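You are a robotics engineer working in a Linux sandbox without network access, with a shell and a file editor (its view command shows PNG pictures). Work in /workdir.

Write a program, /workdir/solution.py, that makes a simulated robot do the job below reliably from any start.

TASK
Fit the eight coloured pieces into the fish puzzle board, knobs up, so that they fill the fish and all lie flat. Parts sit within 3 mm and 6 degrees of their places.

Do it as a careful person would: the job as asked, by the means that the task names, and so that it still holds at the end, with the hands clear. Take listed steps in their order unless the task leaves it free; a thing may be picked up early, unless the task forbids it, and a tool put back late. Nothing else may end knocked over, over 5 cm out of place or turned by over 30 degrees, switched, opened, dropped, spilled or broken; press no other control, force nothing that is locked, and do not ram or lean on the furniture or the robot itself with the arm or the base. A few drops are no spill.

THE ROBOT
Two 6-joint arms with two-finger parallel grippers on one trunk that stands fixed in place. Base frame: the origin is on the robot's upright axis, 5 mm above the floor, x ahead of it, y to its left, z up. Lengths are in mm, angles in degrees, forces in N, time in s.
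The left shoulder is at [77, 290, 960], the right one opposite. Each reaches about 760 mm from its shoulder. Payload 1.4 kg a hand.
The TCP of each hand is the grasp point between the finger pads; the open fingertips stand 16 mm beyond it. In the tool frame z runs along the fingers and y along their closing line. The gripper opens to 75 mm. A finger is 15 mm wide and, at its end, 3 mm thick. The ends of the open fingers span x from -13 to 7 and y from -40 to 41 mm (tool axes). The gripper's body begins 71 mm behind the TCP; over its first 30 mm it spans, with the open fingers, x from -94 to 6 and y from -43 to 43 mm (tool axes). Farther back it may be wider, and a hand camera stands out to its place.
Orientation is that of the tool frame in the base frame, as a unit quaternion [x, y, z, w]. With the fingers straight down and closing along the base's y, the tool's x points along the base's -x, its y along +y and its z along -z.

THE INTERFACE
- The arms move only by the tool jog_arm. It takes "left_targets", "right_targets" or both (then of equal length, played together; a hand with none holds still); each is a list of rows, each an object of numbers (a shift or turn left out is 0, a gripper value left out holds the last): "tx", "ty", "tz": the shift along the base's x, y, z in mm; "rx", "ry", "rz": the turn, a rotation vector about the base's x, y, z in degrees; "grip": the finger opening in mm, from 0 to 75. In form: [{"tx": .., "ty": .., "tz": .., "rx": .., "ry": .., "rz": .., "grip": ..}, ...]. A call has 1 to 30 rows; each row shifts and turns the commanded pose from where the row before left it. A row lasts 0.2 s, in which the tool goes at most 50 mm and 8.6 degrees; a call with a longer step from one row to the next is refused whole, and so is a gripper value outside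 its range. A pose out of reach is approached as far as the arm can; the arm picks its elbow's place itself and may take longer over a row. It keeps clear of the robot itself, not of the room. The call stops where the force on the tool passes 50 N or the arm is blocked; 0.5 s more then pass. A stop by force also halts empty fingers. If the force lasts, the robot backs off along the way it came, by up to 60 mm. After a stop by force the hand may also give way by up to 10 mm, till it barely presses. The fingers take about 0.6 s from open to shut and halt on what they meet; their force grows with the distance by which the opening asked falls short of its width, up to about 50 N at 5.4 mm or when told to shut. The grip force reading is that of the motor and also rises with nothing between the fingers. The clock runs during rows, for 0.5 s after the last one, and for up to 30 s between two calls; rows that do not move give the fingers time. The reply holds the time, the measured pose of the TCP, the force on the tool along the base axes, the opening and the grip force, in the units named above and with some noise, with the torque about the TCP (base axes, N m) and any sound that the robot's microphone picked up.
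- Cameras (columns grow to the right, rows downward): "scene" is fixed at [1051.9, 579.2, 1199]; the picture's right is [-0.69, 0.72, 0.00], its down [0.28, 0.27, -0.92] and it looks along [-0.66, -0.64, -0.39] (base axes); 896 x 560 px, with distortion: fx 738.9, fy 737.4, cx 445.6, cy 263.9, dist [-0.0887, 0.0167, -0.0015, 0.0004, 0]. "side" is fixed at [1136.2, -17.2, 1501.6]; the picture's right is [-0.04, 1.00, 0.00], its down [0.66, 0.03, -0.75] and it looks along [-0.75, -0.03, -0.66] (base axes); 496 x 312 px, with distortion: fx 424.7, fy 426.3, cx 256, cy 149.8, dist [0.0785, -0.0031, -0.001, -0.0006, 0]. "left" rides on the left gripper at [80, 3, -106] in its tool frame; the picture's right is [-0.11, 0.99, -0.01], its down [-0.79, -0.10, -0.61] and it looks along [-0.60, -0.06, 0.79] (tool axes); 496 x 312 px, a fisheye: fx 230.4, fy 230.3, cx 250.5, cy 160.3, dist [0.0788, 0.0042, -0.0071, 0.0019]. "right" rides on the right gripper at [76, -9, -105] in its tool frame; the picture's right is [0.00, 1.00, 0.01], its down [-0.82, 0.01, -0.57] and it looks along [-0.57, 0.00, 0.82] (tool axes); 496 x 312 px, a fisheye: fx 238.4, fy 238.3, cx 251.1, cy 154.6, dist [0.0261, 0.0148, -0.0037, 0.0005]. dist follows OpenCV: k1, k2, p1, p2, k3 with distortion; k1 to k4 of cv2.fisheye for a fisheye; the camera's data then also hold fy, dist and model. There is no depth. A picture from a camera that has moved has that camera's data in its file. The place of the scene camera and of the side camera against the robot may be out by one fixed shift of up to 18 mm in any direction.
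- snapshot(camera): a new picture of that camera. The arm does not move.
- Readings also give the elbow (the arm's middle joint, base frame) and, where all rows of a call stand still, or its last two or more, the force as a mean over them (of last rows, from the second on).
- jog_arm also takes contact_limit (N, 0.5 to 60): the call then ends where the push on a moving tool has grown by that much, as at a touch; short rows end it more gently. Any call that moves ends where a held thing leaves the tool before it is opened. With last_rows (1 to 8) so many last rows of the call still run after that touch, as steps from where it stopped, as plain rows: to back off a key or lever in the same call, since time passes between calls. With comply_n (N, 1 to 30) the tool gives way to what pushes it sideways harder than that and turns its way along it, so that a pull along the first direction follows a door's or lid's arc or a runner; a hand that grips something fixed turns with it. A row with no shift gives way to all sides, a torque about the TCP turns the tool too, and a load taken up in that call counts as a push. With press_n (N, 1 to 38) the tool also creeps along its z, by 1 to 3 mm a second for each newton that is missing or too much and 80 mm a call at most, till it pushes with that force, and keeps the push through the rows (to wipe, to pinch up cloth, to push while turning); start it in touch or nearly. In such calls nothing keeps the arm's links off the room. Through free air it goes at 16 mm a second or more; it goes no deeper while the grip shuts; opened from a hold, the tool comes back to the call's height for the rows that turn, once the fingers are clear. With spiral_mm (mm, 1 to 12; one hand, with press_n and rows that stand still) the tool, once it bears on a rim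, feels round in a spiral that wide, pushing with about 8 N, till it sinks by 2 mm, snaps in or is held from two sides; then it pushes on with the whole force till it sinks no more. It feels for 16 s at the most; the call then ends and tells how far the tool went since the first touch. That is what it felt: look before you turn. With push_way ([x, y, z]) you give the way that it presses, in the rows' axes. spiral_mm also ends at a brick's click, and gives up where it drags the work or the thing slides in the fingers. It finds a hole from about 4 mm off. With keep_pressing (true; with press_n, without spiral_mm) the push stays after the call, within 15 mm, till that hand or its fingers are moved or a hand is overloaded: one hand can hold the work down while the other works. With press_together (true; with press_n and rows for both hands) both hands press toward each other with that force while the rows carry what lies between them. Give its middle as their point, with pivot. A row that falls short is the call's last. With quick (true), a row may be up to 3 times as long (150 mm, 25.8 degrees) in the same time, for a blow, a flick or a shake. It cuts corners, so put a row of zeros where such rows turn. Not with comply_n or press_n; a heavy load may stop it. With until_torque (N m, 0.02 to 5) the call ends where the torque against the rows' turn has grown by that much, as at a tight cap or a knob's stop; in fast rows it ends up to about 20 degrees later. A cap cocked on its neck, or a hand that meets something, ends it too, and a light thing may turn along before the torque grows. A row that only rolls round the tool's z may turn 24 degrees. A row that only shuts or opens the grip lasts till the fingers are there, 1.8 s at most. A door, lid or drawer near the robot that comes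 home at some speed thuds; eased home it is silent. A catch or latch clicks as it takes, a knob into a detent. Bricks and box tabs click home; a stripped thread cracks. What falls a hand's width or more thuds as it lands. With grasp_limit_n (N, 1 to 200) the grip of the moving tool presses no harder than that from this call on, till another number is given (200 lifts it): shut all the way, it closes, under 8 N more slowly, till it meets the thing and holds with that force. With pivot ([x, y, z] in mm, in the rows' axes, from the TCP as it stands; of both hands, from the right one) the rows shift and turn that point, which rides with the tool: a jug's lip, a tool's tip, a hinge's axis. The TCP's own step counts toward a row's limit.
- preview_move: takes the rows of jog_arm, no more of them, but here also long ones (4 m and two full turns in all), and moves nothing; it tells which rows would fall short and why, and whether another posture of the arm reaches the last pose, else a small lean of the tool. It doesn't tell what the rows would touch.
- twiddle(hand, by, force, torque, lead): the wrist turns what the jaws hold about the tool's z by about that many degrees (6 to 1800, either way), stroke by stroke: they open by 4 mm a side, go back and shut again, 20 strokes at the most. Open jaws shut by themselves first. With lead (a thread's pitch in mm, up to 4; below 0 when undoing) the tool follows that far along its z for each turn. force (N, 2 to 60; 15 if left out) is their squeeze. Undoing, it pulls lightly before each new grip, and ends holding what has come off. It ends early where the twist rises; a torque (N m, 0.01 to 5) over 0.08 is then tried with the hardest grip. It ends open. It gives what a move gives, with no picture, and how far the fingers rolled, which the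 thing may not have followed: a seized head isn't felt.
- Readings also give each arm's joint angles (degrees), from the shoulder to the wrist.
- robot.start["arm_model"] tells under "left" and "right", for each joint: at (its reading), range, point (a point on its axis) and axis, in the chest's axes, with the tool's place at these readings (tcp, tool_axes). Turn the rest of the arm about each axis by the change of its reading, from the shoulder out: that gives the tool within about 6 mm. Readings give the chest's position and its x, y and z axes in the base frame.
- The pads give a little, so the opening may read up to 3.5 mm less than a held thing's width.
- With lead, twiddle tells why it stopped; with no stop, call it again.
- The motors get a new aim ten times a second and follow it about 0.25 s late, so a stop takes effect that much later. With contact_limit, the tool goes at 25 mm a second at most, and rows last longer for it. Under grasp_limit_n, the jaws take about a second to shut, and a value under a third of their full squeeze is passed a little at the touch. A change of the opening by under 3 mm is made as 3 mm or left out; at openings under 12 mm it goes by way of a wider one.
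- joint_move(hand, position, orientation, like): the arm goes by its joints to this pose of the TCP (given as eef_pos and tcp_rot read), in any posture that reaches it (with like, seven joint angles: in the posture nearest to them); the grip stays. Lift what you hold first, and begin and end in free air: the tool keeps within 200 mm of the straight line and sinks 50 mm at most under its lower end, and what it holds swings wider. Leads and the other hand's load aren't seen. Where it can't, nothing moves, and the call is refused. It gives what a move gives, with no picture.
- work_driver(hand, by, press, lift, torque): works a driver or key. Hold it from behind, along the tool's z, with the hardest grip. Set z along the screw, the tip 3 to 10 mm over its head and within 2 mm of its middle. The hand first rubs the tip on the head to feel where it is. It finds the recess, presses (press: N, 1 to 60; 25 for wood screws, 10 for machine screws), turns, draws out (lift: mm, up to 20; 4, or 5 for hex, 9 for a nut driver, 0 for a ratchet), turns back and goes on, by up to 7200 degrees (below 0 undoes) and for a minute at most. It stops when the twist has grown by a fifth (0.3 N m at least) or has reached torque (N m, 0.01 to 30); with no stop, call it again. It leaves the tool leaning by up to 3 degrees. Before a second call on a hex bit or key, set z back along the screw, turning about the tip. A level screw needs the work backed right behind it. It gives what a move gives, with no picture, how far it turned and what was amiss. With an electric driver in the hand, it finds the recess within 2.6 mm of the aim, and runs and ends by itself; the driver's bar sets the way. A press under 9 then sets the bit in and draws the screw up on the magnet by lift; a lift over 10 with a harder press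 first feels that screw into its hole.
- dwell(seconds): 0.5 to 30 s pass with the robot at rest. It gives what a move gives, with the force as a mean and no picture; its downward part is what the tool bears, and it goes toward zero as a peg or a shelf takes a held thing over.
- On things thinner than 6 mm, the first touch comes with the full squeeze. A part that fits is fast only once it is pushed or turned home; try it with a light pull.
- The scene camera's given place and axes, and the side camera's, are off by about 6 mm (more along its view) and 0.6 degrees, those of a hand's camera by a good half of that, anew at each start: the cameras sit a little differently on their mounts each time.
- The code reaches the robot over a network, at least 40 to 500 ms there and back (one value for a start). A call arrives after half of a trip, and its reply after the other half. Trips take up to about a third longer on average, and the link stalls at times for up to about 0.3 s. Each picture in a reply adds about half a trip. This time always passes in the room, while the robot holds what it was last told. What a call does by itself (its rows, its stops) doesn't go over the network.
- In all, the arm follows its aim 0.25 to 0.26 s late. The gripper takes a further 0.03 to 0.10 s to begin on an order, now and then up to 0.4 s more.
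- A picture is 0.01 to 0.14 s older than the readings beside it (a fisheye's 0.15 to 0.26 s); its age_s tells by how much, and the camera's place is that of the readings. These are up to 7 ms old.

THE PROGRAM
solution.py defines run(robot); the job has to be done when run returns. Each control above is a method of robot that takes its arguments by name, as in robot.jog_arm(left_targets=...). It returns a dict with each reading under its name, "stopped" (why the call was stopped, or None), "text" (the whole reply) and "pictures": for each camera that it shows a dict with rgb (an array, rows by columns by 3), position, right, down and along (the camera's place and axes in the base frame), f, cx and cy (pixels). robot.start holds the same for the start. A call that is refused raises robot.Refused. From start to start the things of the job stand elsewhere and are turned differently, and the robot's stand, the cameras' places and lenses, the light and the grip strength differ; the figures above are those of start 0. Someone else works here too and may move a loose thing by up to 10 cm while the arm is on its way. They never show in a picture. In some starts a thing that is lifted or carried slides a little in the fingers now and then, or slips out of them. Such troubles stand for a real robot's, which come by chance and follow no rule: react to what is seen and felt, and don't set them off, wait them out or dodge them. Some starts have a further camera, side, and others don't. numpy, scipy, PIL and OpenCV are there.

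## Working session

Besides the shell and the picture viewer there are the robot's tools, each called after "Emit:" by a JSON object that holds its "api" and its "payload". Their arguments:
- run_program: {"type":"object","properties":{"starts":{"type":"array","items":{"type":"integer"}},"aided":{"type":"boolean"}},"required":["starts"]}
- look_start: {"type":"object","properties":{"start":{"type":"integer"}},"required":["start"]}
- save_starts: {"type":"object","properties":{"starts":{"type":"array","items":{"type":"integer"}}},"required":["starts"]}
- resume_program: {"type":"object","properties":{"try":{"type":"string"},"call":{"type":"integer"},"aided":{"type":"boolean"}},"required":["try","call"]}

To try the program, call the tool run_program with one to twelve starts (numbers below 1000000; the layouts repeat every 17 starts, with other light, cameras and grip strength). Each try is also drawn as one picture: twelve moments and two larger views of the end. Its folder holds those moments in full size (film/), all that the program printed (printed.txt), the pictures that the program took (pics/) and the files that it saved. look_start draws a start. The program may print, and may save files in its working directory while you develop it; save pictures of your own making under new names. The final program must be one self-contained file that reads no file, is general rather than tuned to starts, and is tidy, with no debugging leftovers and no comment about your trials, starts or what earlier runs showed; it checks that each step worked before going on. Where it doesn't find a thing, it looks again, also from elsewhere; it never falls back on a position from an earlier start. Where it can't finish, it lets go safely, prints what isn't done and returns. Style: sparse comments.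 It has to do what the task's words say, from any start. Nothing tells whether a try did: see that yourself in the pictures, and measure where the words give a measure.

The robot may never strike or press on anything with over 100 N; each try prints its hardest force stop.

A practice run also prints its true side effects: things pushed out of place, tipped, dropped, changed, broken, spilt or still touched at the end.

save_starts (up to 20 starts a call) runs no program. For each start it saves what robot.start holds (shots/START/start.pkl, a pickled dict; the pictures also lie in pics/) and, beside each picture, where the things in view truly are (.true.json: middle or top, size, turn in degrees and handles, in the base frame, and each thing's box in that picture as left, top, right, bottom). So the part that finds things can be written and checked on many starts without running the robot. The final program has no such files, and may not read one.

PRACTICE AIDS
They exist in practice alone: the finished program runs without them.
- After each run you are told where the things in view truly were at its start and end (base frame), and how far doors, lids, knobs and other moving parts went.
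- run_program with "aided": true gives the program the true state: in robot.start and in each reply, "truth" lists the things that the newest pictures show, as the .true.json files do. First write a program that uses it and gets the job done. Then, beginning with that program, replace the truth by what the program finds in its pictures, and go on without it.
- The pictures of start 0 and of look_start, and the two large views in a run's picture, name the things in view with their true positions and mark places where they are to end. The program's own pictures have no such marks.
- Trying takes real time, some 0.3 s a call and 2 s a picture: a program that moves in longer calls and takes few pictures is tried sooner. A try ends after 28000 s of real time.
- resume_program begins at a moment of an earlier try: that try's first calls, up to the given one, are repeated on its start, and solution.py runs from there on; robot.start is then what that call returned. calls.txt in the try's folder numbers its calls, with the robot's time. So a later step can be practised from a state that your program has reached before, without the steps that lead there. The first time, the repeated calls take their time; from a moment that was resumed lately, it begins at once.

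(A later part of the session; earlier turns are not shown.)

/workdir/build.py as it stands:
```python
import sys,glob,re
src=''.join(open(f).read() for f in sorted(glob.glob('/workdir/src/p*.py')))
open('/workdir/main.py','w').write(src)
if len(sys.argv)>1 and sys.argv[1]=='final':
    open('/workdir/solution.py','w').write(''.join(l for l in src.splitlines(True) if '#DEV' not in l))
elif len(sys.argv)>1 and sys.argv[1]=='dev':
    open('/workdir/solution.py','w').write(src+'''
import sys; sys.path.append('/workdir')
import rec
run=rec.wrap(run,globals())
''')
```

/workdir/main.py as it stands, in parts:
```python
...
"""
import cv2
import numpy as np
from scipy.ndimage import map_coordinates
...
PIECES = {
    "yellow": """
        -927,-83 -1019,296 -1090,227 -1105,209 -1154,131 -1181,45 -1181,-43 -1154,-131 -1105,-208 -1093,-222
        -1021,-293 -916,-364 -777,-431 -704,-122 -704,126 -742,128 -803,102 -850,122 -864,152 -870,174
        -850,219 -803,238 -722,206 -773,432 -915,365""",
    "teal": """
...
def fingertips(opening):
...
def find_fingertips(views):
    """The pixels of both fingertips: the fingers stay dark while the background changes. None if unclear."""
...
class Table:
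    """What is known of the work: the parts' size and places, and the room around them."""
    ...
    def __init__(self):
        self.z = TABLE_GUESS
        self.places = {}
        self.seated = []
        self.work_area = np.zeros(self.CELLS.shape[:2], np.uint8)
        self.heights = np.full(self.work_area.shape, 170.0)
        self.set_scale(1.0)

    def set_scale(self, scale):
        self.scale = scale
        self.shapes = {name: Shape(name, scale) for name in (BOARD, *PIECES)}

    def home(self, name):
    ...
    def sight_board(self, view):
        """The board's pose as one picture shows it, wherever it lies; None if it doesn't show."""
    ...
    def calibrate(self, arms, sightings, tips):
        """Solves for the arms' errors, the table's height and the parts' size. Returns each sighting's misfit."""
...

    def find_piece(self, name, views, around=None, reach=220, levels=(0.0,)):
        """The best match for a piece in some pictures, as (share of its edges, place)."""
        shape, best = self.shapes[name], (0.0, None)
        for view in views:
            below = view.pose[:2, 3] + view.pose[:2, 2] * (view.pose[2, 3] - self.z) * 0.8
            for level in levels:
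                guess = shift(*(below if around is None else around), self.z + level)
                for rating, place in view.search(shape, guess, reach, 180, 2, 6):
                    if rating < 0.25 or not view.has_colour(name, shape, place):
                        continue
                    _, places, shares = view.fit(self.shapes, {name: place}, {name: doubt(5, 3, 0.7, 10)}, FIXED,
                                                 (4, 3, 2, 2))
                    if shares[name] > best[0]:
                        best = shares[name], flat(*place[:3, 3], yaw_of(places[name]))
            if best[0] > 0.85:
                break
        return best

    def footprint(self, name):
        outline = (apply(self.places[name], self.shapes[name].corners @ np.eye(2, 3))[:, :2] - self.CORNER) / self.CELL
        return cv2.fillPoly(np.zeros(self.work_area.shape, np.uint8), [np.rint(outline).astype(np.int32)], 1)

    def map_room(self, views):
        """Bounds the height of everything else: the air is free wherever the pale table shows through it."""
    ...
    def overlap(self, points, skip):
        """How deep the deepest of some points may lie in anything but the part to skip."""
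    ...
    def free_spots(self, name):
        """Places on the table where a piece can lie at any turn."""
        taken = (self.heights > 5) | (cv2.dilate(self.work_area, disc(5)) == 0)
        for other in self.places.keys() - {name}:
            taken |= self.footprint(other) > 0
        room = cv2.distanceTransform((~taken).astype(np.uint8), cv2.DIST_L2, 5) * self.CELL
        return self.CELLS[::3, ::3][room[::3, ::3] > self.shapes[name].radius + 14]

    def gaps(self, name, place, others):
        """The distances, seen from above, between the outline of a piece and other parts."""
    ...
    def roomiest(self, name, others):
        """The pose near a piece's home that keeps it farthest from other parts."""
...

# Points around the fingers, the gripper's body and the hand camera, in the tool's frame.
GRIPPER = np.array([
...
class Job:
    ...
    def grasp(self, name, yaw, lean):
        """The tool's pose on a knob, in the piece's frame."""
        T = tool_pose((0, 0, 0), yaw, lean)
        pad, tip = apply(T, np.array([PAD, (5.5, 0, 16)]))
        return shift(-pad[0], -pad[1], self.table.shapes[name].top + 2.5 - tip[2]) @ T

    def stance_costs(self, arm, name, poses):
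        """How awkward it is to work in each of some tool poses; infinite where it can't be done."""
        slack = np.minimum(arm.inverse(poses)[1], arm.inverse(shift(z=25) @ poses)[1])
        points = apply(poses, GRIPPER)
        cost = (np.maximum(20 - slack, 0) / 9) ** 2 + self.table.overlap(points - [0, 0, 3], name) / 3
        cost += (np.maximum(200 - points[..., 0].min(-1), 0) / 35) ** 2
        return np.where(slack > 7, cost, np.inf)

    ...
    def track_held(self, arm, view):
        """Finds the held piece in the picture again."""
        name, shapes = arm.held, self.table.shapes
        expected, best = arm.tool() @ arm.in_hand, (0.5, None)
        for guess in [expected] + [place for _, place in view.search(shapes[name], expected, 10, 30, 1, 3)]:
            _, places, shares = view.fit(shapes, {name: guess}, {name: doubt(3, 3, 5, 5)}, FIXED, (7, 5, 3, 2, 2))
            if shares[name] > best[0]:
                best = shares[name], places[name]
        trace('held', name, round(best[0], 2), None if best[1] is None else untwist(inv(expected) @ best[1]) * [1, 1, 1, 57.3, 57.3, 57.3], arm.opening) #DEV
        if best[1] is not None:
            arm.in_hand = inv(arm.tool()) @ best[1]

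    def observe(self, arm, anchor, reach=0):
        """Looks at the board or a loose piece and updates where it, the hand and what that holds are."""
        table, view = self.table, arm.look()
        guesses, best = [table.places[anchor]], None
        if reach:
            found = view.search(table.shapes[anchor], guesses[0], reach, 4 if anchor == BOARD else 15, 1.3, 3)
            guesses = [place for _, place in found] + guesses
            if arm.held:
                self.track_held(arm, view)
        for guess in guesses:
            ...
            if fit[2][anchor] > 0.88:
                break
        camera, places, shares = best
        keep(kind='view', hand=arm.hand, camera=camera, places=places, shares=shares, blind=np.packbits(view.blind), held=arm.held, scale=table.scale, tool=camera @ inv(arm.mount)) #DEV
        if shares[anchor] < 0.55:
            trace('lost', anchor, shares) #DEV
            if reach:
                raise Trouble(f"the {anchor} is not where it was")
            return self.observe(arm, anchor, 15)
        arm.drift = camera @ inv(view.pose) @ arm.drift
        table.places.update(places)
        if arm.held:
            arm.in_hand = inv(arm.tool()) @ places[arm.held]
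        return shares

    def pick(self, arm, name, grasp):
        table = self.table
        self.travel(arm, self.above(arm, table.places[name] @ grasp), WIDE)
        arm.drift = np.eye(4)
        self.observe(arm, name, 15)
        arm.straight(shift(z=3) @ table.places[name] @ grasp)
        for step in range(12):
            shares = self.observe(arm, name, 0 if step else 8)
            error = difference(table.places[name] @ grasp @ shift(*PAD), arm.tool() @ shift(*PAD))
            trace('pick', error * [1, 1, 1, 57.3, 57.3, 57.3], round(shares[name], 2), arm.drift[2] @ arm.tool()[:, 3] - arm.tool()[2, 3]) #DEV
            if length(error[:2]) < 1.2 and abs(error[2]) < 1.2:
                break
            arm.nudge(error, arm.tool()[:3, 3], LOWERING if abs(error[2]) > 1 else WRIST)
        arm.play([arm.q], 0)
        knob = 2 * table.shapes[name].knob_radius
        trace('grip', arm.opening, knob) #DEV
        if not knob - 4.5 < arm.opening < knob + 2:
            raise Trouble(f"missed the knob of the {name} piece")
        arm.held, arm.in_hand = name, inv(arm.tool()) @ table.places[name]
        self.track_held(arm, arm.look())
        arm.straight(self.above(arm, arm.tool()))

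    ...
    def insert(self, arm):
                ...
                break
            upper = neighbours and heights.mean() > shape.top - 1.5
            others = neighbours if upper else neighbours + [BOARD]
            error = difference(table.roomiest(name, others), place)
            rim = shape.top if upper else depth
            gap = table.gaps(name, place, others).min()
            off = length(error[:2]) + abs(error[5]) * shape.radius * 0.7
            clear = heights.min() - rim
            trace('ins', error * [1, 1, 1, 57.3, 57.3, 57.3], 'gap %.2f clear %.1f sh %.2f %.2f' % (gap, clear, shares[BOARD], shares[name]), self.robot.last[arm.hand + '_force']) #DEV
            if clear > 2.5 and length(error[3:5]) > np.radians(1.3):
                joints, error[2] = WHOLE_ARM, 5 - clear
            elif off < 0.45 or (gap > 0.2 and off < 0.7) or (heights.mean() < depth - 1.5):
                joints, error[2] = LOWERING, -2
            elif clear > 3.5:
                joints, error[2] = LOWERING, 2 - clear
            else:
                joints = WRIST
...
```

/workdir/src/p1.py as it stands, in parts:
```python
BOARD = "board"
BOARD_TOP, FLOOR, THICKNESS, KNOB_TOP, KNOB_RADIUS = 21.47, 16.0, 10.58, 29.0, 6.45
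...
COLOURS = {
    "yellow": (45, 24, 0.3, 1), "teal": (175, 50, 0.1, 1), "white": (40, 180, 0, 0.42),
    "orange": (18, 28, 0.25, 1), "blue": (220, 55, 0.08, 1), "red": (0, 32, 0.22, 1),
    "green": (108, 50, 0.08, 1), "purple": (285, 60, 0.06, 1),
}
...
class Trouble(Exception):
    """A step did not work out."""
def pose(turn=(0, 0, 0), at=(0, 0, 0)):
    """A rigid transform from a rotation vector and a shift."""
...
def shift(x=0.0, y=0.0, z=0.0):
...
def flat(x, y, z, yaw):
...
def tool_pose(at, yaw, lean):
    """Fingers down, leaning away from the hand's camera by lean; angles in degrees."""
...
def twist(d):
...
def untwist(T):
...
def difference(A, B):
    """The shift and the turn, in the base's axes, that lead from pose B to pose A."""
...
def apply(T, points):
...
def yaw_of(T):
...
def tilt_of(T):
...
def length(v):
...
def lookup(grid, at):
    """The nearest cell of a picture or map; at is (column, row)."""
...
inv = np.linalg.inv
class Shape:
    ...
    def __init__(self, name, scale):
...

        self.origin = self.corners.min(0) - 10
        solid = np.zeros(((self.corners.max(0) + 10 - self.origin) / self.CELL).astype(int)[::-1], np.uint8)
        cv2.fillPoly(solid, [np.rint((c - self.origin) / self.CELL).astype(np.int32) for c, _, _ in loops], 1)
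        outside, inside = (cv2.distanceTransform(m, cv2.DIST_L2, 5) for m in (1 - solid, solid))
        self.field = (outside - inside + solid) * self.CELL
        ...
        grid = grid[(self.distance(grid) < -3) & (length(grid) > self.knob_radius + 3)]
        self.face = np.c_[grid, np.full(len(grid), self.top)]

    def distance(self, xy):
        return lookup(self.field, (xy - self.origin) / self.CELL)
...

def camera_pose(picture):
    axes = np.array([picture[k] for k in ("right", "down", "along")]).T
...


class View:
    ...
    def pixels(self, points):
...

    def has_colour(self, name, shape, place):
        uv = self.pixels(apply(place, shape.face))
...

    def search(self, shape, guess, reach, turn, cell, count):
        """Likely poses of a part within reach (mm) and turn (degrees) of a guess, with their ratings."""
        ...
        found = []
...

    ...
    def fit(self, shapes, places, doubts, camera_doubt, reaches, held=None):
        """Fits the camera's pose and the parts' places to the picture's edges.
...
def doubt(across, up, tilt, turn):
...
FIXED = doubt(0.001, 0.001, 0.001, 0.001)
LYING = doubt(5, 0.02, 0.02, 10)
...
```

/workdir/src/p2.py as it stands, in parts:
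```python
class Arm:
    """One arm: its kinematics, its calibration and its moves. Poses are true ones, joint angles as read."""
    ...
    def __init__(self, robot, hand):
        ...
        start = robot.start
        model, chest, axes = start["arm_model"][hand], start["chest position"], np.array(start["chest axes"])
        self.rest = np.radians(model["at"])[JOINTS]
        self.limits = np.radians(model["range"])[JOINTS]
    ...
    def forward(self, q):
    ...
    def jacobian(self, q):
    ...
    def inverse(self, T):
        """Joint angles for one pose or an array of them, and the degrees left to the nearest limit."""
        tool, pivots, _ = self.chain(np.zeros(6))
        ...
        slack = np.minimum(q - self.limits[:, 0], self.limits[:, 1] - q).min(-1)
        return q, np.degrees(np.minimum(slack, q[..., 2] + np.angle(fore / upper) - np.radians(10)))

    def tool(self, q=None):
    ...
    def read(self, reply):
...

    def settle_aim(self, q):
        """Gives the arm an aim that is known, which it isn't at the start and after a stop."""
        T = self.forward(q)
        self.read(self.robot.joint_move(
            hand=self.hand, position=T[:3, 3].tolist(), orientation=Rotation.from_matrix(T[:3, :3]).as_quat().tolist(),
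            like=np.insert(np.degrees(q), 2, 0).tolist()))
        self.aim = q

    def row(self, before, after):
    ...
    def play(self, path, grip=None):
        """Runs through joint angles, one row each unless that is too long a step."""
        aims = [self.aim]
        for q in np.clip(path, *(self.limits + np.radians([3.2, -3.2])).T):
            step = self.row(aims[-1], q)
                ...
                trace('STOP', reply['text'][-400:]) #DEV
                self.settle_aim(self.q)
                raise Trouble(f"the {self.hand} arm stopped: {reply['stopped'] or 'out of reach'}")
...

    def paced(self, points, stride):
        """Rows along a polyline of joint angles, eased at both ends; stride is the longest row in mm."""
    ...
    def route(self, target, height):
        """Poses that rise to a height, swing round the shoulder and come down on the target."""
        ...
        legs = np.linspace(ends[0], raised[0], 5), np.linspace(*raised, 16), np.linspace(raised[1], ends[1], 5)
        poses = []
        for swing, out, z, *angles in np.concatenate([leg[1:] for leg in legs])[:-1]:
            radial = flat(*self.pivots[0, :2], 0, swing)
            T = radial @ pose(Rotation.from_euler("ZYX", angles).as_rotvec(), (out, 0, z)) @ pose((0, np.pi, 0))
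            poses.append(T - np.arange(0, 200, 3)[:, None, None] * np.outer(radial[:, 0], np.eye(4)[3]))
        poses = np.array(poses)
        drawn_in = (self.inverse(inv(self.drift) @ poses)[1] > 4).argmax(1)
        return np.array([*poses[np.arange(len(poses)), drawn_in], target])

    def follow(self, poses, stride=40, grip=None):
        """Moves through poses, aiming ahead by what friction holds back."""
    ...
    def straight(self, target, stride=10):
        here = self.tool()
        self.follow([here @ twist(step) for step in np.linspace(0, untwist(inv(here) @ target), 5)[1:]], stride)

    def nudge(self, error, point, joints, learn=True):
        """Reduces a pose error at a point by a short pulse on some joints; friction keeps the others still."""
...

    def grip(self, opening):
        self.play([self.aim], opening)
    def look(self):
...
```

```bash
cd /workdir && cp -r src src_v1 && python - <<'EOF'
import re
p=open('src/p2.py').read()
def rep(a,b):
    global p
    assert p.count(a)==1,(p.count(a),a); p=p.replace(a,b)
rep('''        model, chest, axes = start["arm_model"][hand], start["chest position"], np.array(start["chest axes"])
''','''        model, chest, axes = start["arm_model"][hand], np.round(start["chest position"]), np.round(start["chest axes"])
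''')
rep('''"""Joint angles for one pose or an array of them, and the degrees left to the nearest limit."""''',
    '''"""Joint angles for one pose or many, and the slack: degrees to a joint's end or mm to full reach."""''')
rep('''        return q, np.degrees(np.minimum(slack, q[..., 2] + np.angle(fore / upper) - np.radians(10)))
''','''        return q, np.minimum(np.degrees(slack), abs(upper) + abs(fore) - abs(span))
''')
rep('''        T = self.forward(q)
        self.read(self.robot.joint_move(
            hand=self.hand, position=T[:3, 3].tolist(), orientation=Rotation.from_matrix(T[:3, :3]).as_quat().tolist(),
            like=np.insert(np.degrees(q), 2, 0).tolist()))
        self.aim = q
''','''        self.aim = self.within_limits(self.q)
        T = self.forward(self.aim)
        with suppress(self.robot.Refused):
            self.read(self.robot.joint_move(
                hand=self.hand, position=T[:3, 3].tolist(), like=np.insert(np.degrees(self.aim), 2, 0).tolist(),
                orientation=Rotation.from_matrix(T[:3, :3]).as_quat().tolist()))

    def within_limits(self, q):
        return np.clip(q, *(self.limits + np.radians([3.2, -3.2])).T)
''')
rep('def settle_aim(self, q):','def settle_aim(self):')
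rep('np.clip(path, *(self.limits + np.radians([3.2, -3.2])).T):','self.within_limits(path):')
rep('self.settle_aim(self.q)','self.settle_aim()')
rep('''        poses = []
        for swing, out, z, *angles in np.concatenate([leg[1:] for leg in legs])[:-1]:
            radial = flat(*self.pivots[0, :2], 0, swing)
            T = radial @ pose(Rotation.from_euler("ZYX", angles).as_rotvec(), (out, 0, z)) @ pose((0, np.pi, 0))
            poses.append(T - np.arange(0, 200, 3)[:, None, None] * np.outer(radial[:, 0], np.eye(4)[3]))
        poses = np.array(poses)
        drawn_in = (self.inverse(inv(self.drift) @ poses)[1] > 4).argmax(1)
        return np.array([*poses[np.arange(len(poses)), drawn_in], target])
''','''        poses = []
        for swing, out, z, *angles in np.concatenate([leg[1:] for leg in legs]):
            held_out = pose(Rotation.from_euler("ZYX", angles).as_rotvec(), (out, 0, z)) @ pose((0, np.pi, 0))
            poses.append(self.drawn_in(flat(*self.pivots[0, :2], 0, swing) @ held_out))
        return np.array(poses)
''')
rep('''    def paced(self''','''    def drawn_in(self, T):
        """A pose moved towards the shoulder as far as is needed to reach it."""
        out = (T[:3, 3] - self.pivots[0]) * [1, 1, 0]
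        poses = np.repeat(T[None], 100, 0)
        poses[:, :3, 3] -= np.outer(np.arange(0, 200, 2), out / length(out))
        return poses[(self.inverse(inv(self.drift) @ poses)[1] > 4).argmax()]

    def paced(self''')
rep('''        self.follow([here @ twist(step) for step in np.linspace(0, untwist(inv(here) @ target), 5)[1:]], stride)
''','''        steps = np.linspace(0, untwist(inv(here) @ target), 5)[1:]
        self.follow([self.drawn_in(here @ twist(step)) for step in steps], stride)
''')
a=p.index('    def nudge('); b=p.index('    def grip(')
p=p[:a]+'''    def correction(self, error, point, joints):
        """The turns of some joints that best remove a pose error at a point."""
        J = self.jacobian(self.q)
        J[:3] += np.cross(J[3:].T, point - self.tool()[:3, 3]).T
        weight = np.array([1, 1, 1 in joints, 20 * (0 in joints), 20 * (0 in joints), 50])
        wanted = np.zeros(6)
        wanted[joints] = np.linalg.lstsq(J[:, joints] * weight[:, None], error * weight, rcond=None)[0]
        wanted *= min(1, np.radians(1.5) / (np.abs(wanted).max() + 1e-9))
        return wanted * (np.abs(wanted) * length(J.T * weight) > 0.15)

    def nudge(self, wanted, free=True, boost=1.0):
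        """Turns joints a little by a short pulse, while friction keeps the others still. Learns from free moves."""
        way, before = np.sign(wanted), self.q
        which = (way > 0).astype(int), np.arange(6)
        self.play([before, before + way * self.breakaway[which] * boost + wanted * self.PULSE_GAIN, before + wanted])
        keep(kind='nudge', hand=self.hand, q=before, wanted=wanted, got=self.q - before, A=self.breakaway[which] * boost, learn=free) #DEV
        if free:
            short = np.clip(way * (before + wanted - self.q), -0.006, 0.006)
            self.breakaway[which] += 0.4 * short * self.PULSE_GAIN
            self.breakaway = np.clip(self.breakaway, 0.5 * self.BREAKAWAY, 1.6 * self.BREAKAWAY)

    def wiggle(self, wanted):
        """Bears down lightly while the wrist circles about where it is wanted."""
        centre = self.q + wanted + np.radians([0, 1.4, 0, 0, 0, 0])
        phases = np.arange(10) * 1.3
        circle = np.c_[np.zeros((10, 3)), np.cos(phases), 1.2 * np.sin(phases), 1.4 * np.sin(1.7 * phases)]
        sizes = np.radians(np.interp(np.arange(10), [0, 5, 9], [0.9, 1.7, 0.9]))
        self.play([self.q, *(centre + circle * sizes[:, None]), self.q + wanted])

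'''+p[b:]
open('src/p2.py','w').write(p)

p=open('src/p0.py').read()
rep('import cv2\n','from contextlib import suppress\n\nimport cv2\n')
open('src/p0.py','w').write(p)

p=open('src/p1.py').read()
a=p.index('    def has_colour('); b=p.index('    def search(')
p=p[:a]+'''    def colour_at(self, points):
        uv = self.pixels(points)
        uv = uv[lookup(self.blind, uv) == 0]
        return np.median(lookup(self.image, uv), 0) if len(uv) > 0.2 * len(points) else None

    def has_colour(self, name, shape, place):
        face, knob = (self.colour_at(apply(place, points)) for points in (shape.face, shape.knob))
        if face is None:
            return False
        hue, saturation, _ = cv2.cvtColor(face[None, None] / 255, cv2.COLOR_RGB2HSV)[0, 0]
        usual, tolerance, low, high = COLOURS[name]
        if name == "white" and knob is not None and warmth(knob) < warmth(face) + 0.06:
            return False
        return abs((hue - usual + 180) % 360 - 180) <= tolerance and low <= saturation <= high

'''+p[b:]
rep('''def camera_pose(''','''def warmth(colour):
    return (colour[0] - colour[2]) / (colour[0] + colour[2] + 1)


def camera_pose(''')
rep('''        self.face = np.c_[grid, np.full(len(grid), self.top)]
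''','''        self.face = np.c_[grid, np.full(len(grid), self.top)]
        self.knob = np.mgrid[-2:3:2, -2:3:2, 21:28:3].reshape(3, -1).T * scale
''')
open('src/p1.py','w').write(p)

p=open('src/p3.py').read()
a=p.index('    def find_piece('); b=p.index('    def footprint(')
p=p[:a]+'''    def find_piece(self, name, view, planes, reach, spread):
        """The best match for a piece that lies about in one of some planes, as (share of its edges, place)."""
        shape, best = self.shapes[name], (0.0, None)
        found = [match for plane in planes for match in view.search(shape, plane, reach, 180, 2, 12)]
        found = [match for match in found if match[0] > 0.2 and view.has_colour(name, shape, match[1])]
        for _, place in sorted(found, key=lambda match: -match[0])[:12]:
            _, places, shares = view.fit(self.shapes, {name: place}, {name: spread}, FIXED, (5, 4, 3, 2, 2))
            if shares[name] > best[0] and self.has_room(name, places[name]):
                best = shares[name], places[name]
        return best

    def find_lying(self, name, view):
        below = view.pose[:2, 3] + view.pose[:2, 2] * (view.pose[2, 3] - self.z) * 0.8
        share, place = self.find_piece(name, view, [shift(*below, self.z)], 220, doubt(5, 0.5, 0.3, 10))
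        return share, None if place is None else flat(*place[:2, 3], self.z, yaw_of(place))

    def find_perched(self, name, view, near):
        """Looks for a piece that lies on the board or leans on something."""
        tilts = [(0, 0, 0)] + [(t * np.cos(a), t * np.sin(a), 0) for t in (0.2, 0.42) for a in np.arange(8) * np.pi / 4]
        return self.find_piece(name, view, [pose(tilt, (*near, self.z + 18)) for tilt in tilts], 90, doubt(6, 8, 8, 10))

    def has_room(self, name, place):
        """Whether a piece can be there without lying in the board's body."""
        board = self.shapes[BOARD]
        x, y, z = (inv(self.places[BOARD]) @ place)[:3, 3]
        return z > 8 or cv2.pointPolygonTest(board.corners.astype(np.float32), (x, y), False) < 0

    def heights_over_floor(self, name, place):
        return apply(inv(self.home(name)) @ place, self.shapes[name].lower)[:, 2]

    def is_seated(self, name, place):
        off = inv(self.home(name)) @ place
        flat_down = self.heights_over_floor(name, place).max() < 0.6 * self.depth and tilt_of(off) < 4
        return flat_down and length(off[:2, 3]) < 3 and abs(yaw_of(off)) < np.radians(6)

    def move_board(self, place):
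        change = flat(*place[:2, 3], self.z, yaw_of(place)) @ inv(self.places[BOARD])
        for name in BOARD, *self.seated:
            self.places[name] = change @ self.places[name]

'''+p[b:]
rep('''        self.scale = scale
''','''        self.scale, self.depth = scale, (BOARD_TOP - FLOOR) * scale
''')
open('src/p3.py','w').write(p)
EOF
cat > src/p4.py <<'EOF'


NEAR_STATIONS = (320, 60, 0), (310, 240, -5), (310, 430, -5)
FAR_STATIONS = (450, 430, 7), (470, 240, 7), (440, 60, 12)

# Points around the fingers, the gripper's body and the hand camera, in the tool's frame.
GRIPPER = np.array([
    (x, side * y, z) for side in (-1, 1) for x, y, z in [
        (-15, 18, -6), (-32, 22, -22), (-52, 30, -43), (-72, 40, -62), (0, 28, -25), (-10, 46, -55), (-96, 46, -69),
        (-96, 0, -69), (-45, 48, -69), (-96, 46, -140), (-45, 55, -170), (74, 22, -86), (102, 22, -100)]])
PAD = np.array([2.0, 0.0, 7.0])
YAWS, LEANS = np.arange(0, 360, 10), np.array([-10, 0, 8, 15, 21, 26, 31, 36, 41, 45])
HOVER, HIGH, WIDE = 45, 215, 32
WRIST, LOWERING, WHOLE_ARM = [3, 4, 5], [1, 3, 4, 5], [0, 1, 2, 3, 4, 5]
TRIES = 6


class Job:
    def __init__(self, robot):
        self.robot = robot
        self.arms = [Arm(robot, "left"), Arm(robot, "right")]
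        self.arm = None
        self.table = Table()

    def go_high(self, x, y, lean, yaw=0):
        arm, z = self.arm, self.table.z + HIGH
        arm.drift = np.eye(4)
        arm.follow(arm.route(tool_pose((x, arm.side * y, z), arm.side * yaw, lean), z))

    def use(self, arm):
        """Only one arm is over the table at a time; the other waits at its side."""
        if self.arm not in (None, arm):
            self.go_high(260, 420, 5, 25)
        self.arm = arm

    def survey(self, arm, stations):
        self.use(arm)
        for station in stations:
            with suppress(Trouble):
                self.go_high(*station)
                yield arm.look()

    def views_of(self, arm, centre, count, lowest=125):
        """Looks at a point from above, then from postures that differ as much as can be."""
        self.use(arm)
        arm.drift = np.eye(4)
        draws = np.random.default_rng(0).uniform([-250, -300, lowest, -140, -20], [80, 300, 230, 140, 35], (3000, 5))
        draws = draws[draws[:, 2] > np.interp(length(draws[:, :2]), [100, 220], [lowest, 205])]
        poses = np.array([tool_pose(np.r_[centre, self.table.z] + d[:3], *d[3:]) for d in draws])
        q, slack = arm.inverse(poses)
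        seen = apply(inv(poses @ arm.mount), np.r_[centre, self.table.z][None])[:, 0]
        bearing = seen[:, :2] / length(seen)[:, None]
        good = (slack > 8) & (length((bearing - [0, -0.15]) / [0.4, 0.2]) < 1) & (seen[:, 2] > 0)
        good &= (poses[:, 0, 3] > min(300, centre[0])) & (arm.side * poses[:, 1, 3] > -150) & (abs(q[:, 5]) < 1.5)
        q, poses = q[good] * [2, 2, 1, 1, 1, 0.5], poses[good]
        apart = 1e3 - length((poses @ arm.mount)[:, :2, 3] - centre) - length(seen[good])
        for _ in range(min(count, len(q))):
            chosen = apart.argmax()
            apart = np.minimum(apart, length(q - q[chosen]))
            with suppress(Trouble):
                near = length(arm.tool()[:2, 3] - centre) < 220
                arm.follow(arm.route(poses[chosen], max(poses[chosen, 2, 3], arm.tool()[2, 3] if near else self.table.z + HIGH)))
                yield arm.look()

    def sightings(self, views):
        """The board as each view shows it, in the camera's frame and at nominal size."""
        table, found = self.table, []
        for view in views:
            place = table.sight_board(view)
            trace('sight', view.arm.hand, None if place is None else place[:3, 3]) #DEV
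            if place is not None:
                table.places[BOARD] = flat(*place[:2, 3], table.z, yaw_of(place))
                seen = inv(view.pose) @ place
                seen[:3, 3] /= table.scale
                found.append((view, seen))
        return found

    def get_bearings(self):
        """Calibrates the arms on the board, then finds the pieces and the room around them."""
        table = self.table
        for arm in self.arms[::-1]:
            arm.settle_aim()
            self.use(arm)
        views = [view for arm in self.arms for view in self.survey(arm, NEAR_STATIONS + FAR_STATIONS)]
        sightings = self.sightings(views[::-1])
        if not sightings:
            raise Trouble("the board is not to be seen")
        table.calibrate(self.arms, sightings, [])
        for _ in range(3):
            closer = [view for arm in self.arms[::-1] for view in self.views_of(arm, table.places[BOARD][:2, 3], 6)]
            sightings += self.sightings(closer)
            own_views = [[view for view in views + closer if view.arm is arm] for arm in self.arms]
            tips = [(own[0], find_fingertips(own)) for own in own_views]
            misfits = table.calibrate(self.arms, sightings, [tip for tip in tips if tip[1] is not None])
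            trace('calibrated', table.z, table.scale, table.places[BOARD][:3, 3], misfits) #DEV
            if np.mean(misfits < 12) > 0.7:
                break
            sightings = sightings[-1:]
        for view in views + closer:
            view.pose = view.arm.tool(view.q) @ view.arm.mount
        for name in PIECES:
            self.spot_piece(name, views)
        table.map_room(views + closer)
        keep(kind='state', errors=[a.errors for a in self.arms], scale=table.scale, z=table.z, places=table.places, heights=table.heights) #DEV

    def spot_piece(self, name, views, near=None):
        """Goes through views until one shows the piece clearly; tells whether it was found."""
        table, best = self.table, (0.55, None)
        for view in views:
            matches = [best, table.find_lying(name, view)]
            if near is not None and matches[1][0] < 0.85:
                share, place = table.find_perched(name, view, near)
                matches.append((share - 0.08, place))
            best = max(matches, key=lambda match: match[0])
            if best[0] > 0.8:
                break
        trace('found', name, best[0], None if best[1] is None else (best[1][:3, 3], tilt_of(best[1]))) #DEV
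        if best[1] is not None:
            table.places[name] = best[1]
            table.lost.discard(name)
        return best[1] is not None

    def locate(self, name):
        """Looks for a piece around where it was last, then all over the table."""
        if name in self.table.places:
            last = self.table.places[name][:2, 3]
            if self.spot_piece(name, self.views_of(self.arms[int(last[1] < 0)], last, 3, 185), last):
                return
        everywhere = (view for arm in self.arms for view in self.survey(arm, NEAR_STATIONS + FAR_STATIONS))
        if not self.spot_piece(name, everywhere):
            raise Trouble(f"the {name} piece is not to be seen")

    def check_seat(self, view, name):
        """Measures a piece at its home. Returns the share of its edges that show, and its place."""
        table, best = self.table, (0.0, table.home(name))
        known = {other: table.places[other] for other in (BOARD, *table.seated)}
        doubts = {**dict.fromkeys(known, doubt(0.5, 0.001, 0.001, 0.7)), BOARD: FIXED, name: doubt(1.5, 1.5, 2, 2)}
        for guess, reaches in (table.home(name), (3, 2, 2, 2)), (shift(z=4) @ table.home(name), (5, 4, 3, 2, 2)):
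            _, places, shares = view.fit(table.shapes, {**known, name: guess}, doubts, doubt(1, 1, 0.2, 0.2), reaches)
            if shares[name] > best[0] + 0.05 and view.has_colour(name, table.shapes[name], places[name]):
                best = shares[name], places[name]
        trace('seat', name, best[0], untwist(inv(table.home(name)) @ best[1]) * [1, 1, 1, 57.3, 57.3, 57.3], table.heights_over_floor(name, best[1]).max()) #DEV
        return best

    def inspect(self):
        """Finds the board again and sees which pieces truly sit in it."""
        table, votes = self.table, dict.fromkeys(PIECES, 0)
        centre = table.places[BOARD][:2, 3]
        arm = self.arm if self.arm.held else self.arms[int(centre[1] < 0)]
        for view in self.views_of(arm, centre, 5):
            place = table.sight_board(view)
            if place is None:
                continue
            table.move_board(place)
            view.pose = table.places[BOARD] @ inv(place) @ view.pose
            if arm.held:
                return
            for name in PIECES:
                share, place = self.check_seat(view, name)
                seated = share > 0.55 and table.is_seated(name, place)
                votes[name] += 1 if seated else -1
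            if all(abs(vote) >= (1 if (vote > 0) == (name in table.seated) else 3) for name, vote in votes.items()):
                break
        for name, vote in votes.items():
            if vote > 0 and name not in table.seated:
                table.seat(name, table.home(name))
            elif vote < 0 and name in table.seated:
                table.seated.remove(name)
                table.lost.add(name)

    def grasp(self, name, yaw, lean):
        """The tool's pose on a knob, in the piece's frame."""
        T = tool_pose((0, 0, 0), yaw, lean)
        pad, *tips = apply(T, np.array([PAD, (5.5, 0, 16), (-9, 0, 16)]))
        return shift(-pad[0], -pad[1], self.table.shapes[name].top + 2.5 - min(tip[2] for tip in tips)) @ T

    def stance_costs(self, arm, name, poses, fine=False):
        """How awkward it is to work in each of some tool poses; infinite where it can't be done."""
        q, slack = arm.inverse(poses)
        points = apply(poses, GRIPPER)
        cost = (np.maximum(22 - slack, 0) / 7) ** 2 + self.table.overlap(points - [0, 0, 3], name) / 3
        cost += (np.maximum(200 - points[..., 0].min(-1), 0) / 35) ** 2
        # A nearly straight elbow is unsteady.
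        cost += (np.maximum(75 - np.degrees(q[..., 2]), 0) / (13 if fine else 35)) ** 2
        return np.where((slack > 8) & (arm.inverse(shift(z=25) @ poses)[1] > 5), cost, np.inf)

    def plan(self, name):
        """The next leg of a piece's way home, as (arm, grasp, place to put it down or None for home)."""
        table = self.table
        grasps = np.array([[self.grasp(name, yaw, lean) for lean in LEANS] for yaw in YAWS])
        spots = table.free_spots(name)
        turned = (np.arange(len(YAWS))[:, None] + np.arange(len(YAWS))) % len(YAWS)
        options, there, onward = [], [], []
        for arm in self.arms:
            take = self.stance_costs(arm, name, table.places[name] @ grasps) + ((LEANS - 8) / 35) ** 2
            put = self.stance_costs(arm, name, table.home(name) @ grasps, True) + (LEANS / 14) ** 2
            for failed in self.failed.get((name, arm), []):
                take += 4 * (np.trace(grasps[..., :3, :3] @ failed[:3, :3].T, axis1=2, axis2=3) > 2.85)
            best = np.unravel_index((take + put).argmin(), take.shape)
            options.append(((take + put)[best], arm, grasps[best], None))
            if len(spots):
                at_spots = self.stance_costs(arm, name, spots[:, None, None] @ grasps)[:, turned]
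                there.append(take + at_spots)
                onward.append((at_spots + put).min((2, 3)))
        for arm, cost in zip(self.arms, there):
            cost = cost + np.min(onward, 0)[..., None, None] + 3
            spot, turn, *best = np.unravel_index(cost.argmin(), cost.shape)
            options.append((cost.min(), arm, grasps[tuple(best)], spots[spot] @ flat(0, 0, 0, np.radians(YAWS[turn]))))
        cost, *leg = min(options, key=lambda option: option[0])
        trace('PLAN', name, cost, leg[0].hand, 'lean', -np.degrees(np.arcsin(leg[1][2, 0])), None if leg[2] is None else leg[2][:2, 3]) #DEV
        if cost == np.inf:
            raise Trouble(f"the {name} piece or its place is out of reach")
        return leg

    def hover_over(self, target, grip=None):
        """Goes to a pose above the target on the lowest way that is clear."""
        arm, table = self.arm, self.table
        arm.drift = np.eye(4)
        points = np.r_[GRIPPER, fingertips(arm.opening)]
        if arm.held:
            points = np.r_[points, apply(arm.in_hand, table.shapes[arm.held].lower[::10])]
        routes = [arm.route(shift(z=HOVER) @ target, table.z + height) for height in (70, 90, 110, 135, 165, 205)]
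        risks = [table.overlap(apply(route, points) - [0, 0, 12], arm.held).sum() for route in routes]
        arm.follow(routes[np.argmin(risks + 3 * np.arange(len(routes)))], 25 if arm.held else 40, grip)

    def rise(self, height=HOVER):
        self.arm.straight(shift(z=height) @ self.arm.tool())

    def grips_knob(self):
        return -4.5 < self.arm.opening - 2 * KNOB_RADIUS * self.table.scale < 2

    def track_held(self, view):
        """Finds the held piece in the picture again."""
        arm, shapes = self.arm, self.table.shapes
        name, expected, best = arm.held, arm.tool() @ arm.in_hand, (0.5, None)
        if not self.grips_knob():
            raise Trouble(f"the {name} piece is not in the hand")
        for swing in np.radians([0, 15, -15, 30, -30]):
            swung = arm.tool() @ shift(*PAD) @ pose((0, swing, 0)) @ shift(*-PAD) @ arm.in_hand
            for guess in [swung] + [place for _, place in view.search(shapes[name], swung, 10, 30, 1, 3)]:
                _, places, shares = view.fit(shapes, {name: guess}, {name: doubt(3, 3, 5, 5)}, FIXED, (7, 5, 3, 2, 2))
                if shares[name] > best[0] + 0.02:
                    best = shares[name], places[name]
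            if best[0] > 0.75:
                break
        trace('held', name, round(best[0], 2), None if best[1] is None else untwist(inv(expected) @ best[1]) * [1, 1, 1, 57.3, 57.3, 57.3], arm.opening) #DEV
        if best[1] is not None:
            arm.in_hand = inv(arm.tool()) @ best[1]

    def match(self, view, anchor, guess):
        """Fits the board with its pieces, or a loose piece, and what the hand holds."""
        arm, table = self.arm, self.table
        places, doubts = {anchor: guess}, {anchor: LYING if guess[2, 3] == table.z else doubt(5, 3, 4, 10)}
        if anchor == BOARD:
            places.update({name: guess @ inv(table.places[BOARD]) @ table.places[name] for name in table.seated})
            doubts = {**dict.fromkeys(places, doubt(0.3, 0.001, 0.001, 0.4)), BOARD: FIXED}
        if arm.held:
            places[arm.held], doubts[arm.held] = arm.tool() @ arm.in_hand, doubt(0.15, 0.15, 0.3, 0.3)
        return view.fit(table.shapes, places, doubts, doubt(3, 3, 0.5, 0.5), (6, 4, 3, 2, 2), arm.held)

    def observe(self, anchor, afresh=False):
        """Looks at the board or a loose piece and updates where it, the hand and what that holds are."""
        arm, table, view = self.arm, self.table, self.arm.look()
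        fits = [] if afresh else [self.match(view, anchor, table.places[anchor])]
        if afresh or any(fits[0][2][name] < self.clearest[name] - 0.08 for name in (anchor, arm.held) if name):
            if arm.held:
                self.track_held(view)
            found = view.search(table.shapes[anchor], table.places[anchor], 15, 4 if anchor == BOARD else 15, 1.3, 3)
            fits = [self.match(view, anchor, guess) for guess in [table.places[anchor]] + [f[1] for f in found]]
        camera, places, shares = max(fits, key=lambda fit: fit[2][anchor])
        keep(kind='view', hand=arm.hand, camera=camera, places=places, shares=shares, blind=np.packbits(view.blind), held=arm.held, scale=table.scale, tool=camera @ inv(arm.mount)) #DEV
        if shares[anchor] < 0.5 or not (anchor == BOARD or view.has_colour(anchor, table.shapes[anchor], view.pose @ inv(camera) @ places[anchor])):
            trace('lost', anchor, shares) #DEV
            raise Trouble(f"lost sight of the {anchor}" + " piece" * (anchor != BOARD))
        self.clearest = {name: max(share, 0 if afresh else self.clearest[name] - 0.02) for name, share in shares.items()}
        arm.drift = camera @ inv(view.pose) @ arm.drift
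        table.places.update(places)
        if arm.held:
            arm.in_hand = inv(arm.tool()) @ places[arm.held]
        return shares #DEV

    def pick(self, name, grasp):
        arm, table = self.arm, self.table
        self.hover_over(table.places[name] @ grasp, WIDE)
        self.observe(name, True)
        arm.straight(shift(z=3) @ table.places[name] @ grasp)
        for step in range(12):
            shares = \
            self.observe(name, step == 0)
            error = difference(table.places[name] @ grasp @ shift(*PAD), arm.tool() @ shift(*PAD))
            across, between = np.cross(arm.tool()[:3, 1], error[:3])[2], arm.tool()[:3, 1] @ error[:3]
            trace('pick', error * [1, 1, 1, 57.3, 57.3, 57.3], round(shares[name], 2), arm.drift[2] @ arm.tool()[:, 3] - arm.tool()[2, 3]) #DEV
            if max(abs(across), abs(between) / 1.5, abs(error[2])) < 1.2 + 0.15 * step:
                break
            wanted = arm.correction(error, arm.tool()[:3, 3], LOWERING if abs(error[2]) > 1 else WRIST)
            arm.nudge(wanted)
        else:
            raise Trouble(f"could not bring the fingers to the {name} knob")
        arm.play([arm.q], 0)
        arm.held, arm.in_hand = name, inv(arm.tool()) @ table.places[name]
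        self.track_held(arm.look())
        self.rise()

    def release(self):
        arm = self.arm
        if arm.held:
            self.table.places[arm.held], arm.held = arm.tool() @ arm.in_hand, None
            arm.play([arm.q], 2 * KNOB_RADIUS * self.table.scale + 3)
            arm.grip(WIDE - 6)
        self.rise()

    def put_down(self, spot):
        arm, name = self.arm, self.arm.held
        self.hover_over(spot @ inv(arm.in_hand))
        self.track_held(arm.look())
        arm.straight(shift(z=-2) @ spot @ inv(arm.in_hand), 7)
        self.release()
        self.table.places[name] = spot
        self.observe(name, True)

    def set_aside(self):
        """Puts the held piece down where that is easiest."""
        arm, table = self.arm, self.table
        spots = table.free_spots(arm.held)[:, None] @ np.array([flat(0, 0, 0, yaw) for yaw in np.radians(YAWS)])
        cost = self.stance_costs(arm, arm.held, spots @ inv(arm.in_hand))
        cost += length(spots[..., :2, 3] - arm.tool()[:2, 3]) / 200
        if not np.isfinite(cost).any():
            raise Trouble(f"no room to put the {arm.held} piece down")
        self.put_down(spots.reshape(-1, 4, 4)[cost.argmin()])

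    def steer_in(self, offset):
        """Lowers the held piece between its neighbours, then into the recess. False if it stays on an edge."""
        arm, table, name = self.arm, self.table, self.arm.held
        shape, stalled, last_height = table.shapes[name], 0, np.inf
        neighbours = [other for other in table.seated if table.gaps(name, table.home(name), [other]).min() < 5]
        arm.straight(shift(z=(shape.top if neighbours else table.depth) + 6) @ table.home(name) @ inv(arm.in_hand), 7)
        for step in range(45):
            shares = \
            self.observe(BOARD, step == 0)
            place = table.places[name]
            heights = table.heights_over_floor(name, place)
            if heights.max() < 0.6 * table.depth or heights.mean() < 0.3 * table.depth:
                return True
            upper = bool(neighbours) and heights.mean() > shape.top - 1.5
            goal = table.roomiest(name, neighbours) if upper else table.home(name)
            error = difference(offset @ goal, place)
            gap = table.gaps(name, inv(offset) @ place, neighbours if upper else [BOARD]).min()
            off = length(error[:2]) + 0.7 * abs(error[5]) * shape.radius
            clear = heights.min() - (shape.top if upper else table.depth)
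            stalled *= heights.mean() > last_height - 0.5
            last_height = last_height if stalled else heights.mean()
            trace('ins', error * [1, 1, 1, 57.3, 57.3, 57.3], 'gap %.2f clear %.1f sh %.2f %.2f' % (gap, clear, shares[BOARD], shares[name]), stalled) #DEV
            if stalled > 3:
                return False
            if clear > 2.5 and length(error[3:5]) > np.radians(1.5 + 0.05 * step):
                joints, error[2] = WHOLE_ARM, min(0, 5 - clear)
            elif off < 0.4 or (gap > 0.25 and off < 1.5) or stalled > 1:
                joints, error[2] = LOWERING, -2
                stalled += clear < 1
            elif clear > 3.5:
                joints, error[2] = LOWERING, 2 - clear
            else:
                joints = WRIST
                stalled += 0.5 * (clear < 0.3)
            wanted = arm.correction(error, place[:3, 3], joints)
            if stalled > 2:
                arm.wiggle(wanted)
            else:
                arm.nudge(wanted, clear > 0.5, 1 + 0.25 * max(stalled - (joints != WRIST), 0))
        return False

    def insert(self):
        arm, table, name = self.arm, self.table, self.arm.held
        self.hover_over(table.home(name) @ inv(arm.in_hand))
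        self.observe(BOARD, True)
        trace('posture', np.degrees(arm.inverse(table.home(name) @ inv(arm.in_hand))[0])) #DEV
        for attempt in range(5):
            if self.steer_in(shift(*0.5 * (attempt > 0) * np.array([np.cos(2.4 * attempt), np.sin(2.4 * attempt)]))):
                break
            self.rise(15)
        else:
            raise Trouble(f"the {name} piece does not go in")
        for step in range(3):
            error = difference(table.home(name), table.places[name])
            trace('in', error * [1, 1, 1, 57.3, 57.3, 57.3]) #DEV
            if length(error[:2]) < 0.6 and abs(error[5]) < np.radians(0.8):
                break
            arm.nudge(arm.correction(error, table.places[name][:3, 3], WRIST), False, 1.1 + 0.3 * step)
            self.observe(BOARD)
        self.release()
        table.seat(name, table.places[name])
        self.observe(BOARD, True)
        share, place = self.check_seat(arm.look(), name)
        if share < 0.55 or not table.is_seated(name, place):
            self.inspect()

    def fit_piece(self, name):
        if name in self.table.lost:
            self.locate(name)
        for _ in range(4):
            arm, grasp, spot = self.plan(name)
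            self.use(arm)
            self.failed.setdefault((name, arm), []).append(grasp)
            self.pick(name, grasp)
            if spot is None:
                return self.insert()
            self.put_down(spot)
            self.failed[name, arm].pop()

    def recover(self, name):
        """Empties the hand after a step has failed, and looks at what a carried piece may have done to the board."""
        arm, table, carried = self.arm, self.table, self.arm.held
        table.lost.add(name)
        if carried and self.grips_knob():
            with suppress(Trouble):
                self.rise(30)
                self.inspect()
                self.set_aside()
        self.release()
        if carried or name in table.seated:
            self.inspect()

    def work(self):
        table, tries, self.failed = self.table, dict.fromkeys(PIECES, 0), {}
        self.get_bearings()

        def waiting():
            return [name for name in PIECES if name not in table.seated and tries[name] < TRIES]

        while waiting():
            name = min(waiting(), key=lambda name: 2 * tries[name] // TRIES)
            tries[name] += 1
            try:
                self.fit_piece(name)
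            except Trouble as trouble:
                print(f"Trying again: {trouble}.")
                trace('TROUBLE', trouble) #DEV
                with suppress(Trouble):
                    self.recover(name)
            if not waiting():
                self.inspect()


def run(robot):
    job = Job(robot)
    try:
        job.work()
    except (Trouble, robot.Refused) as trouble:
        print(f"Giving up: {trouble}.")
    with suppress(Trouble, robot.Refused):
        if job.arm.held:
            job.set_aside()
    with suppress(Trouble, robot.Refused):
        job.use(None)
    missing = [name for name in PIECES if name not in job.table.seated]
    print("Not in the board: " + ", ".join(missing) + "." if missing else "All eight pieces sit flat in the board.")
EOF
python - <<'EOF'
p=open('/workdir/src/p4.py').read()
p=p.replace('''            shares = \\
            self.observe(''','''            self.observe(''').replace("        return shares #DEV\n","        self.sh = shares #DEV\n")
p=p.replace("round(shares[name], 2), arm.drift","round(self.sh[name], 2), arm.drift").replace("shares[BOARD], shares[name]), stalled","self.sh[BOARD], self.sh[name]), stalled")
open('/workdir/src/p4.py','w').write(p)
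p=open('/workdir/src/p3.py').read()
def rep(a,b):
    global p
    assert p.count(a)==1,(p.count(a),a); p=p.replace(a,b)
rep('''        self.seated = []
''','''        self.seated, self.lost = [], set(PIECES)
''')
rep('''        return self.CELLS[::3, ::3][room[::3, ::3] > self.shapes[name].radius + 14]
''','''        cells = self.CELLS[::3, ::3][room[::3, ::3] > self.shapes[name].radius + 14]
        return np.array([shift(*cell, self.z) for cell in cells]).reshape(-1, 4, 4)
''')
rep('''    def move_board(''','''    def seat(self, name, place):
        off = inv(self.home(name)) @ place
        self.places[name] = self.home(name) @ flat(*off[:2, 3], 0, yaw_of(off))
        self.seated.append(name)
        self.lost.discard(name)

    def move_board(''')
open('/workdir/src/p3.py','w').write(p)
EOF
cd /workdir && python build.py dev && python -m pyflakes main.py 2>/dev/null | grep -v "'trace'\|'keep'" | head; python -c "import main"
```

```text
(no output)
```

```bash
cd /workdir && python - <<'EOF'
p=open('/workdir/src/p4.py').read()
p=p.replace("LYING if guess[2, 3] == table.z else","LYING if abs(guess[2, 3] - table.z) + tilt_of(guess) < 1 else")
open('/workdir/src/p4.py','w').write(p)
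EOF
python build.py dev
```

```text
(no output)
```

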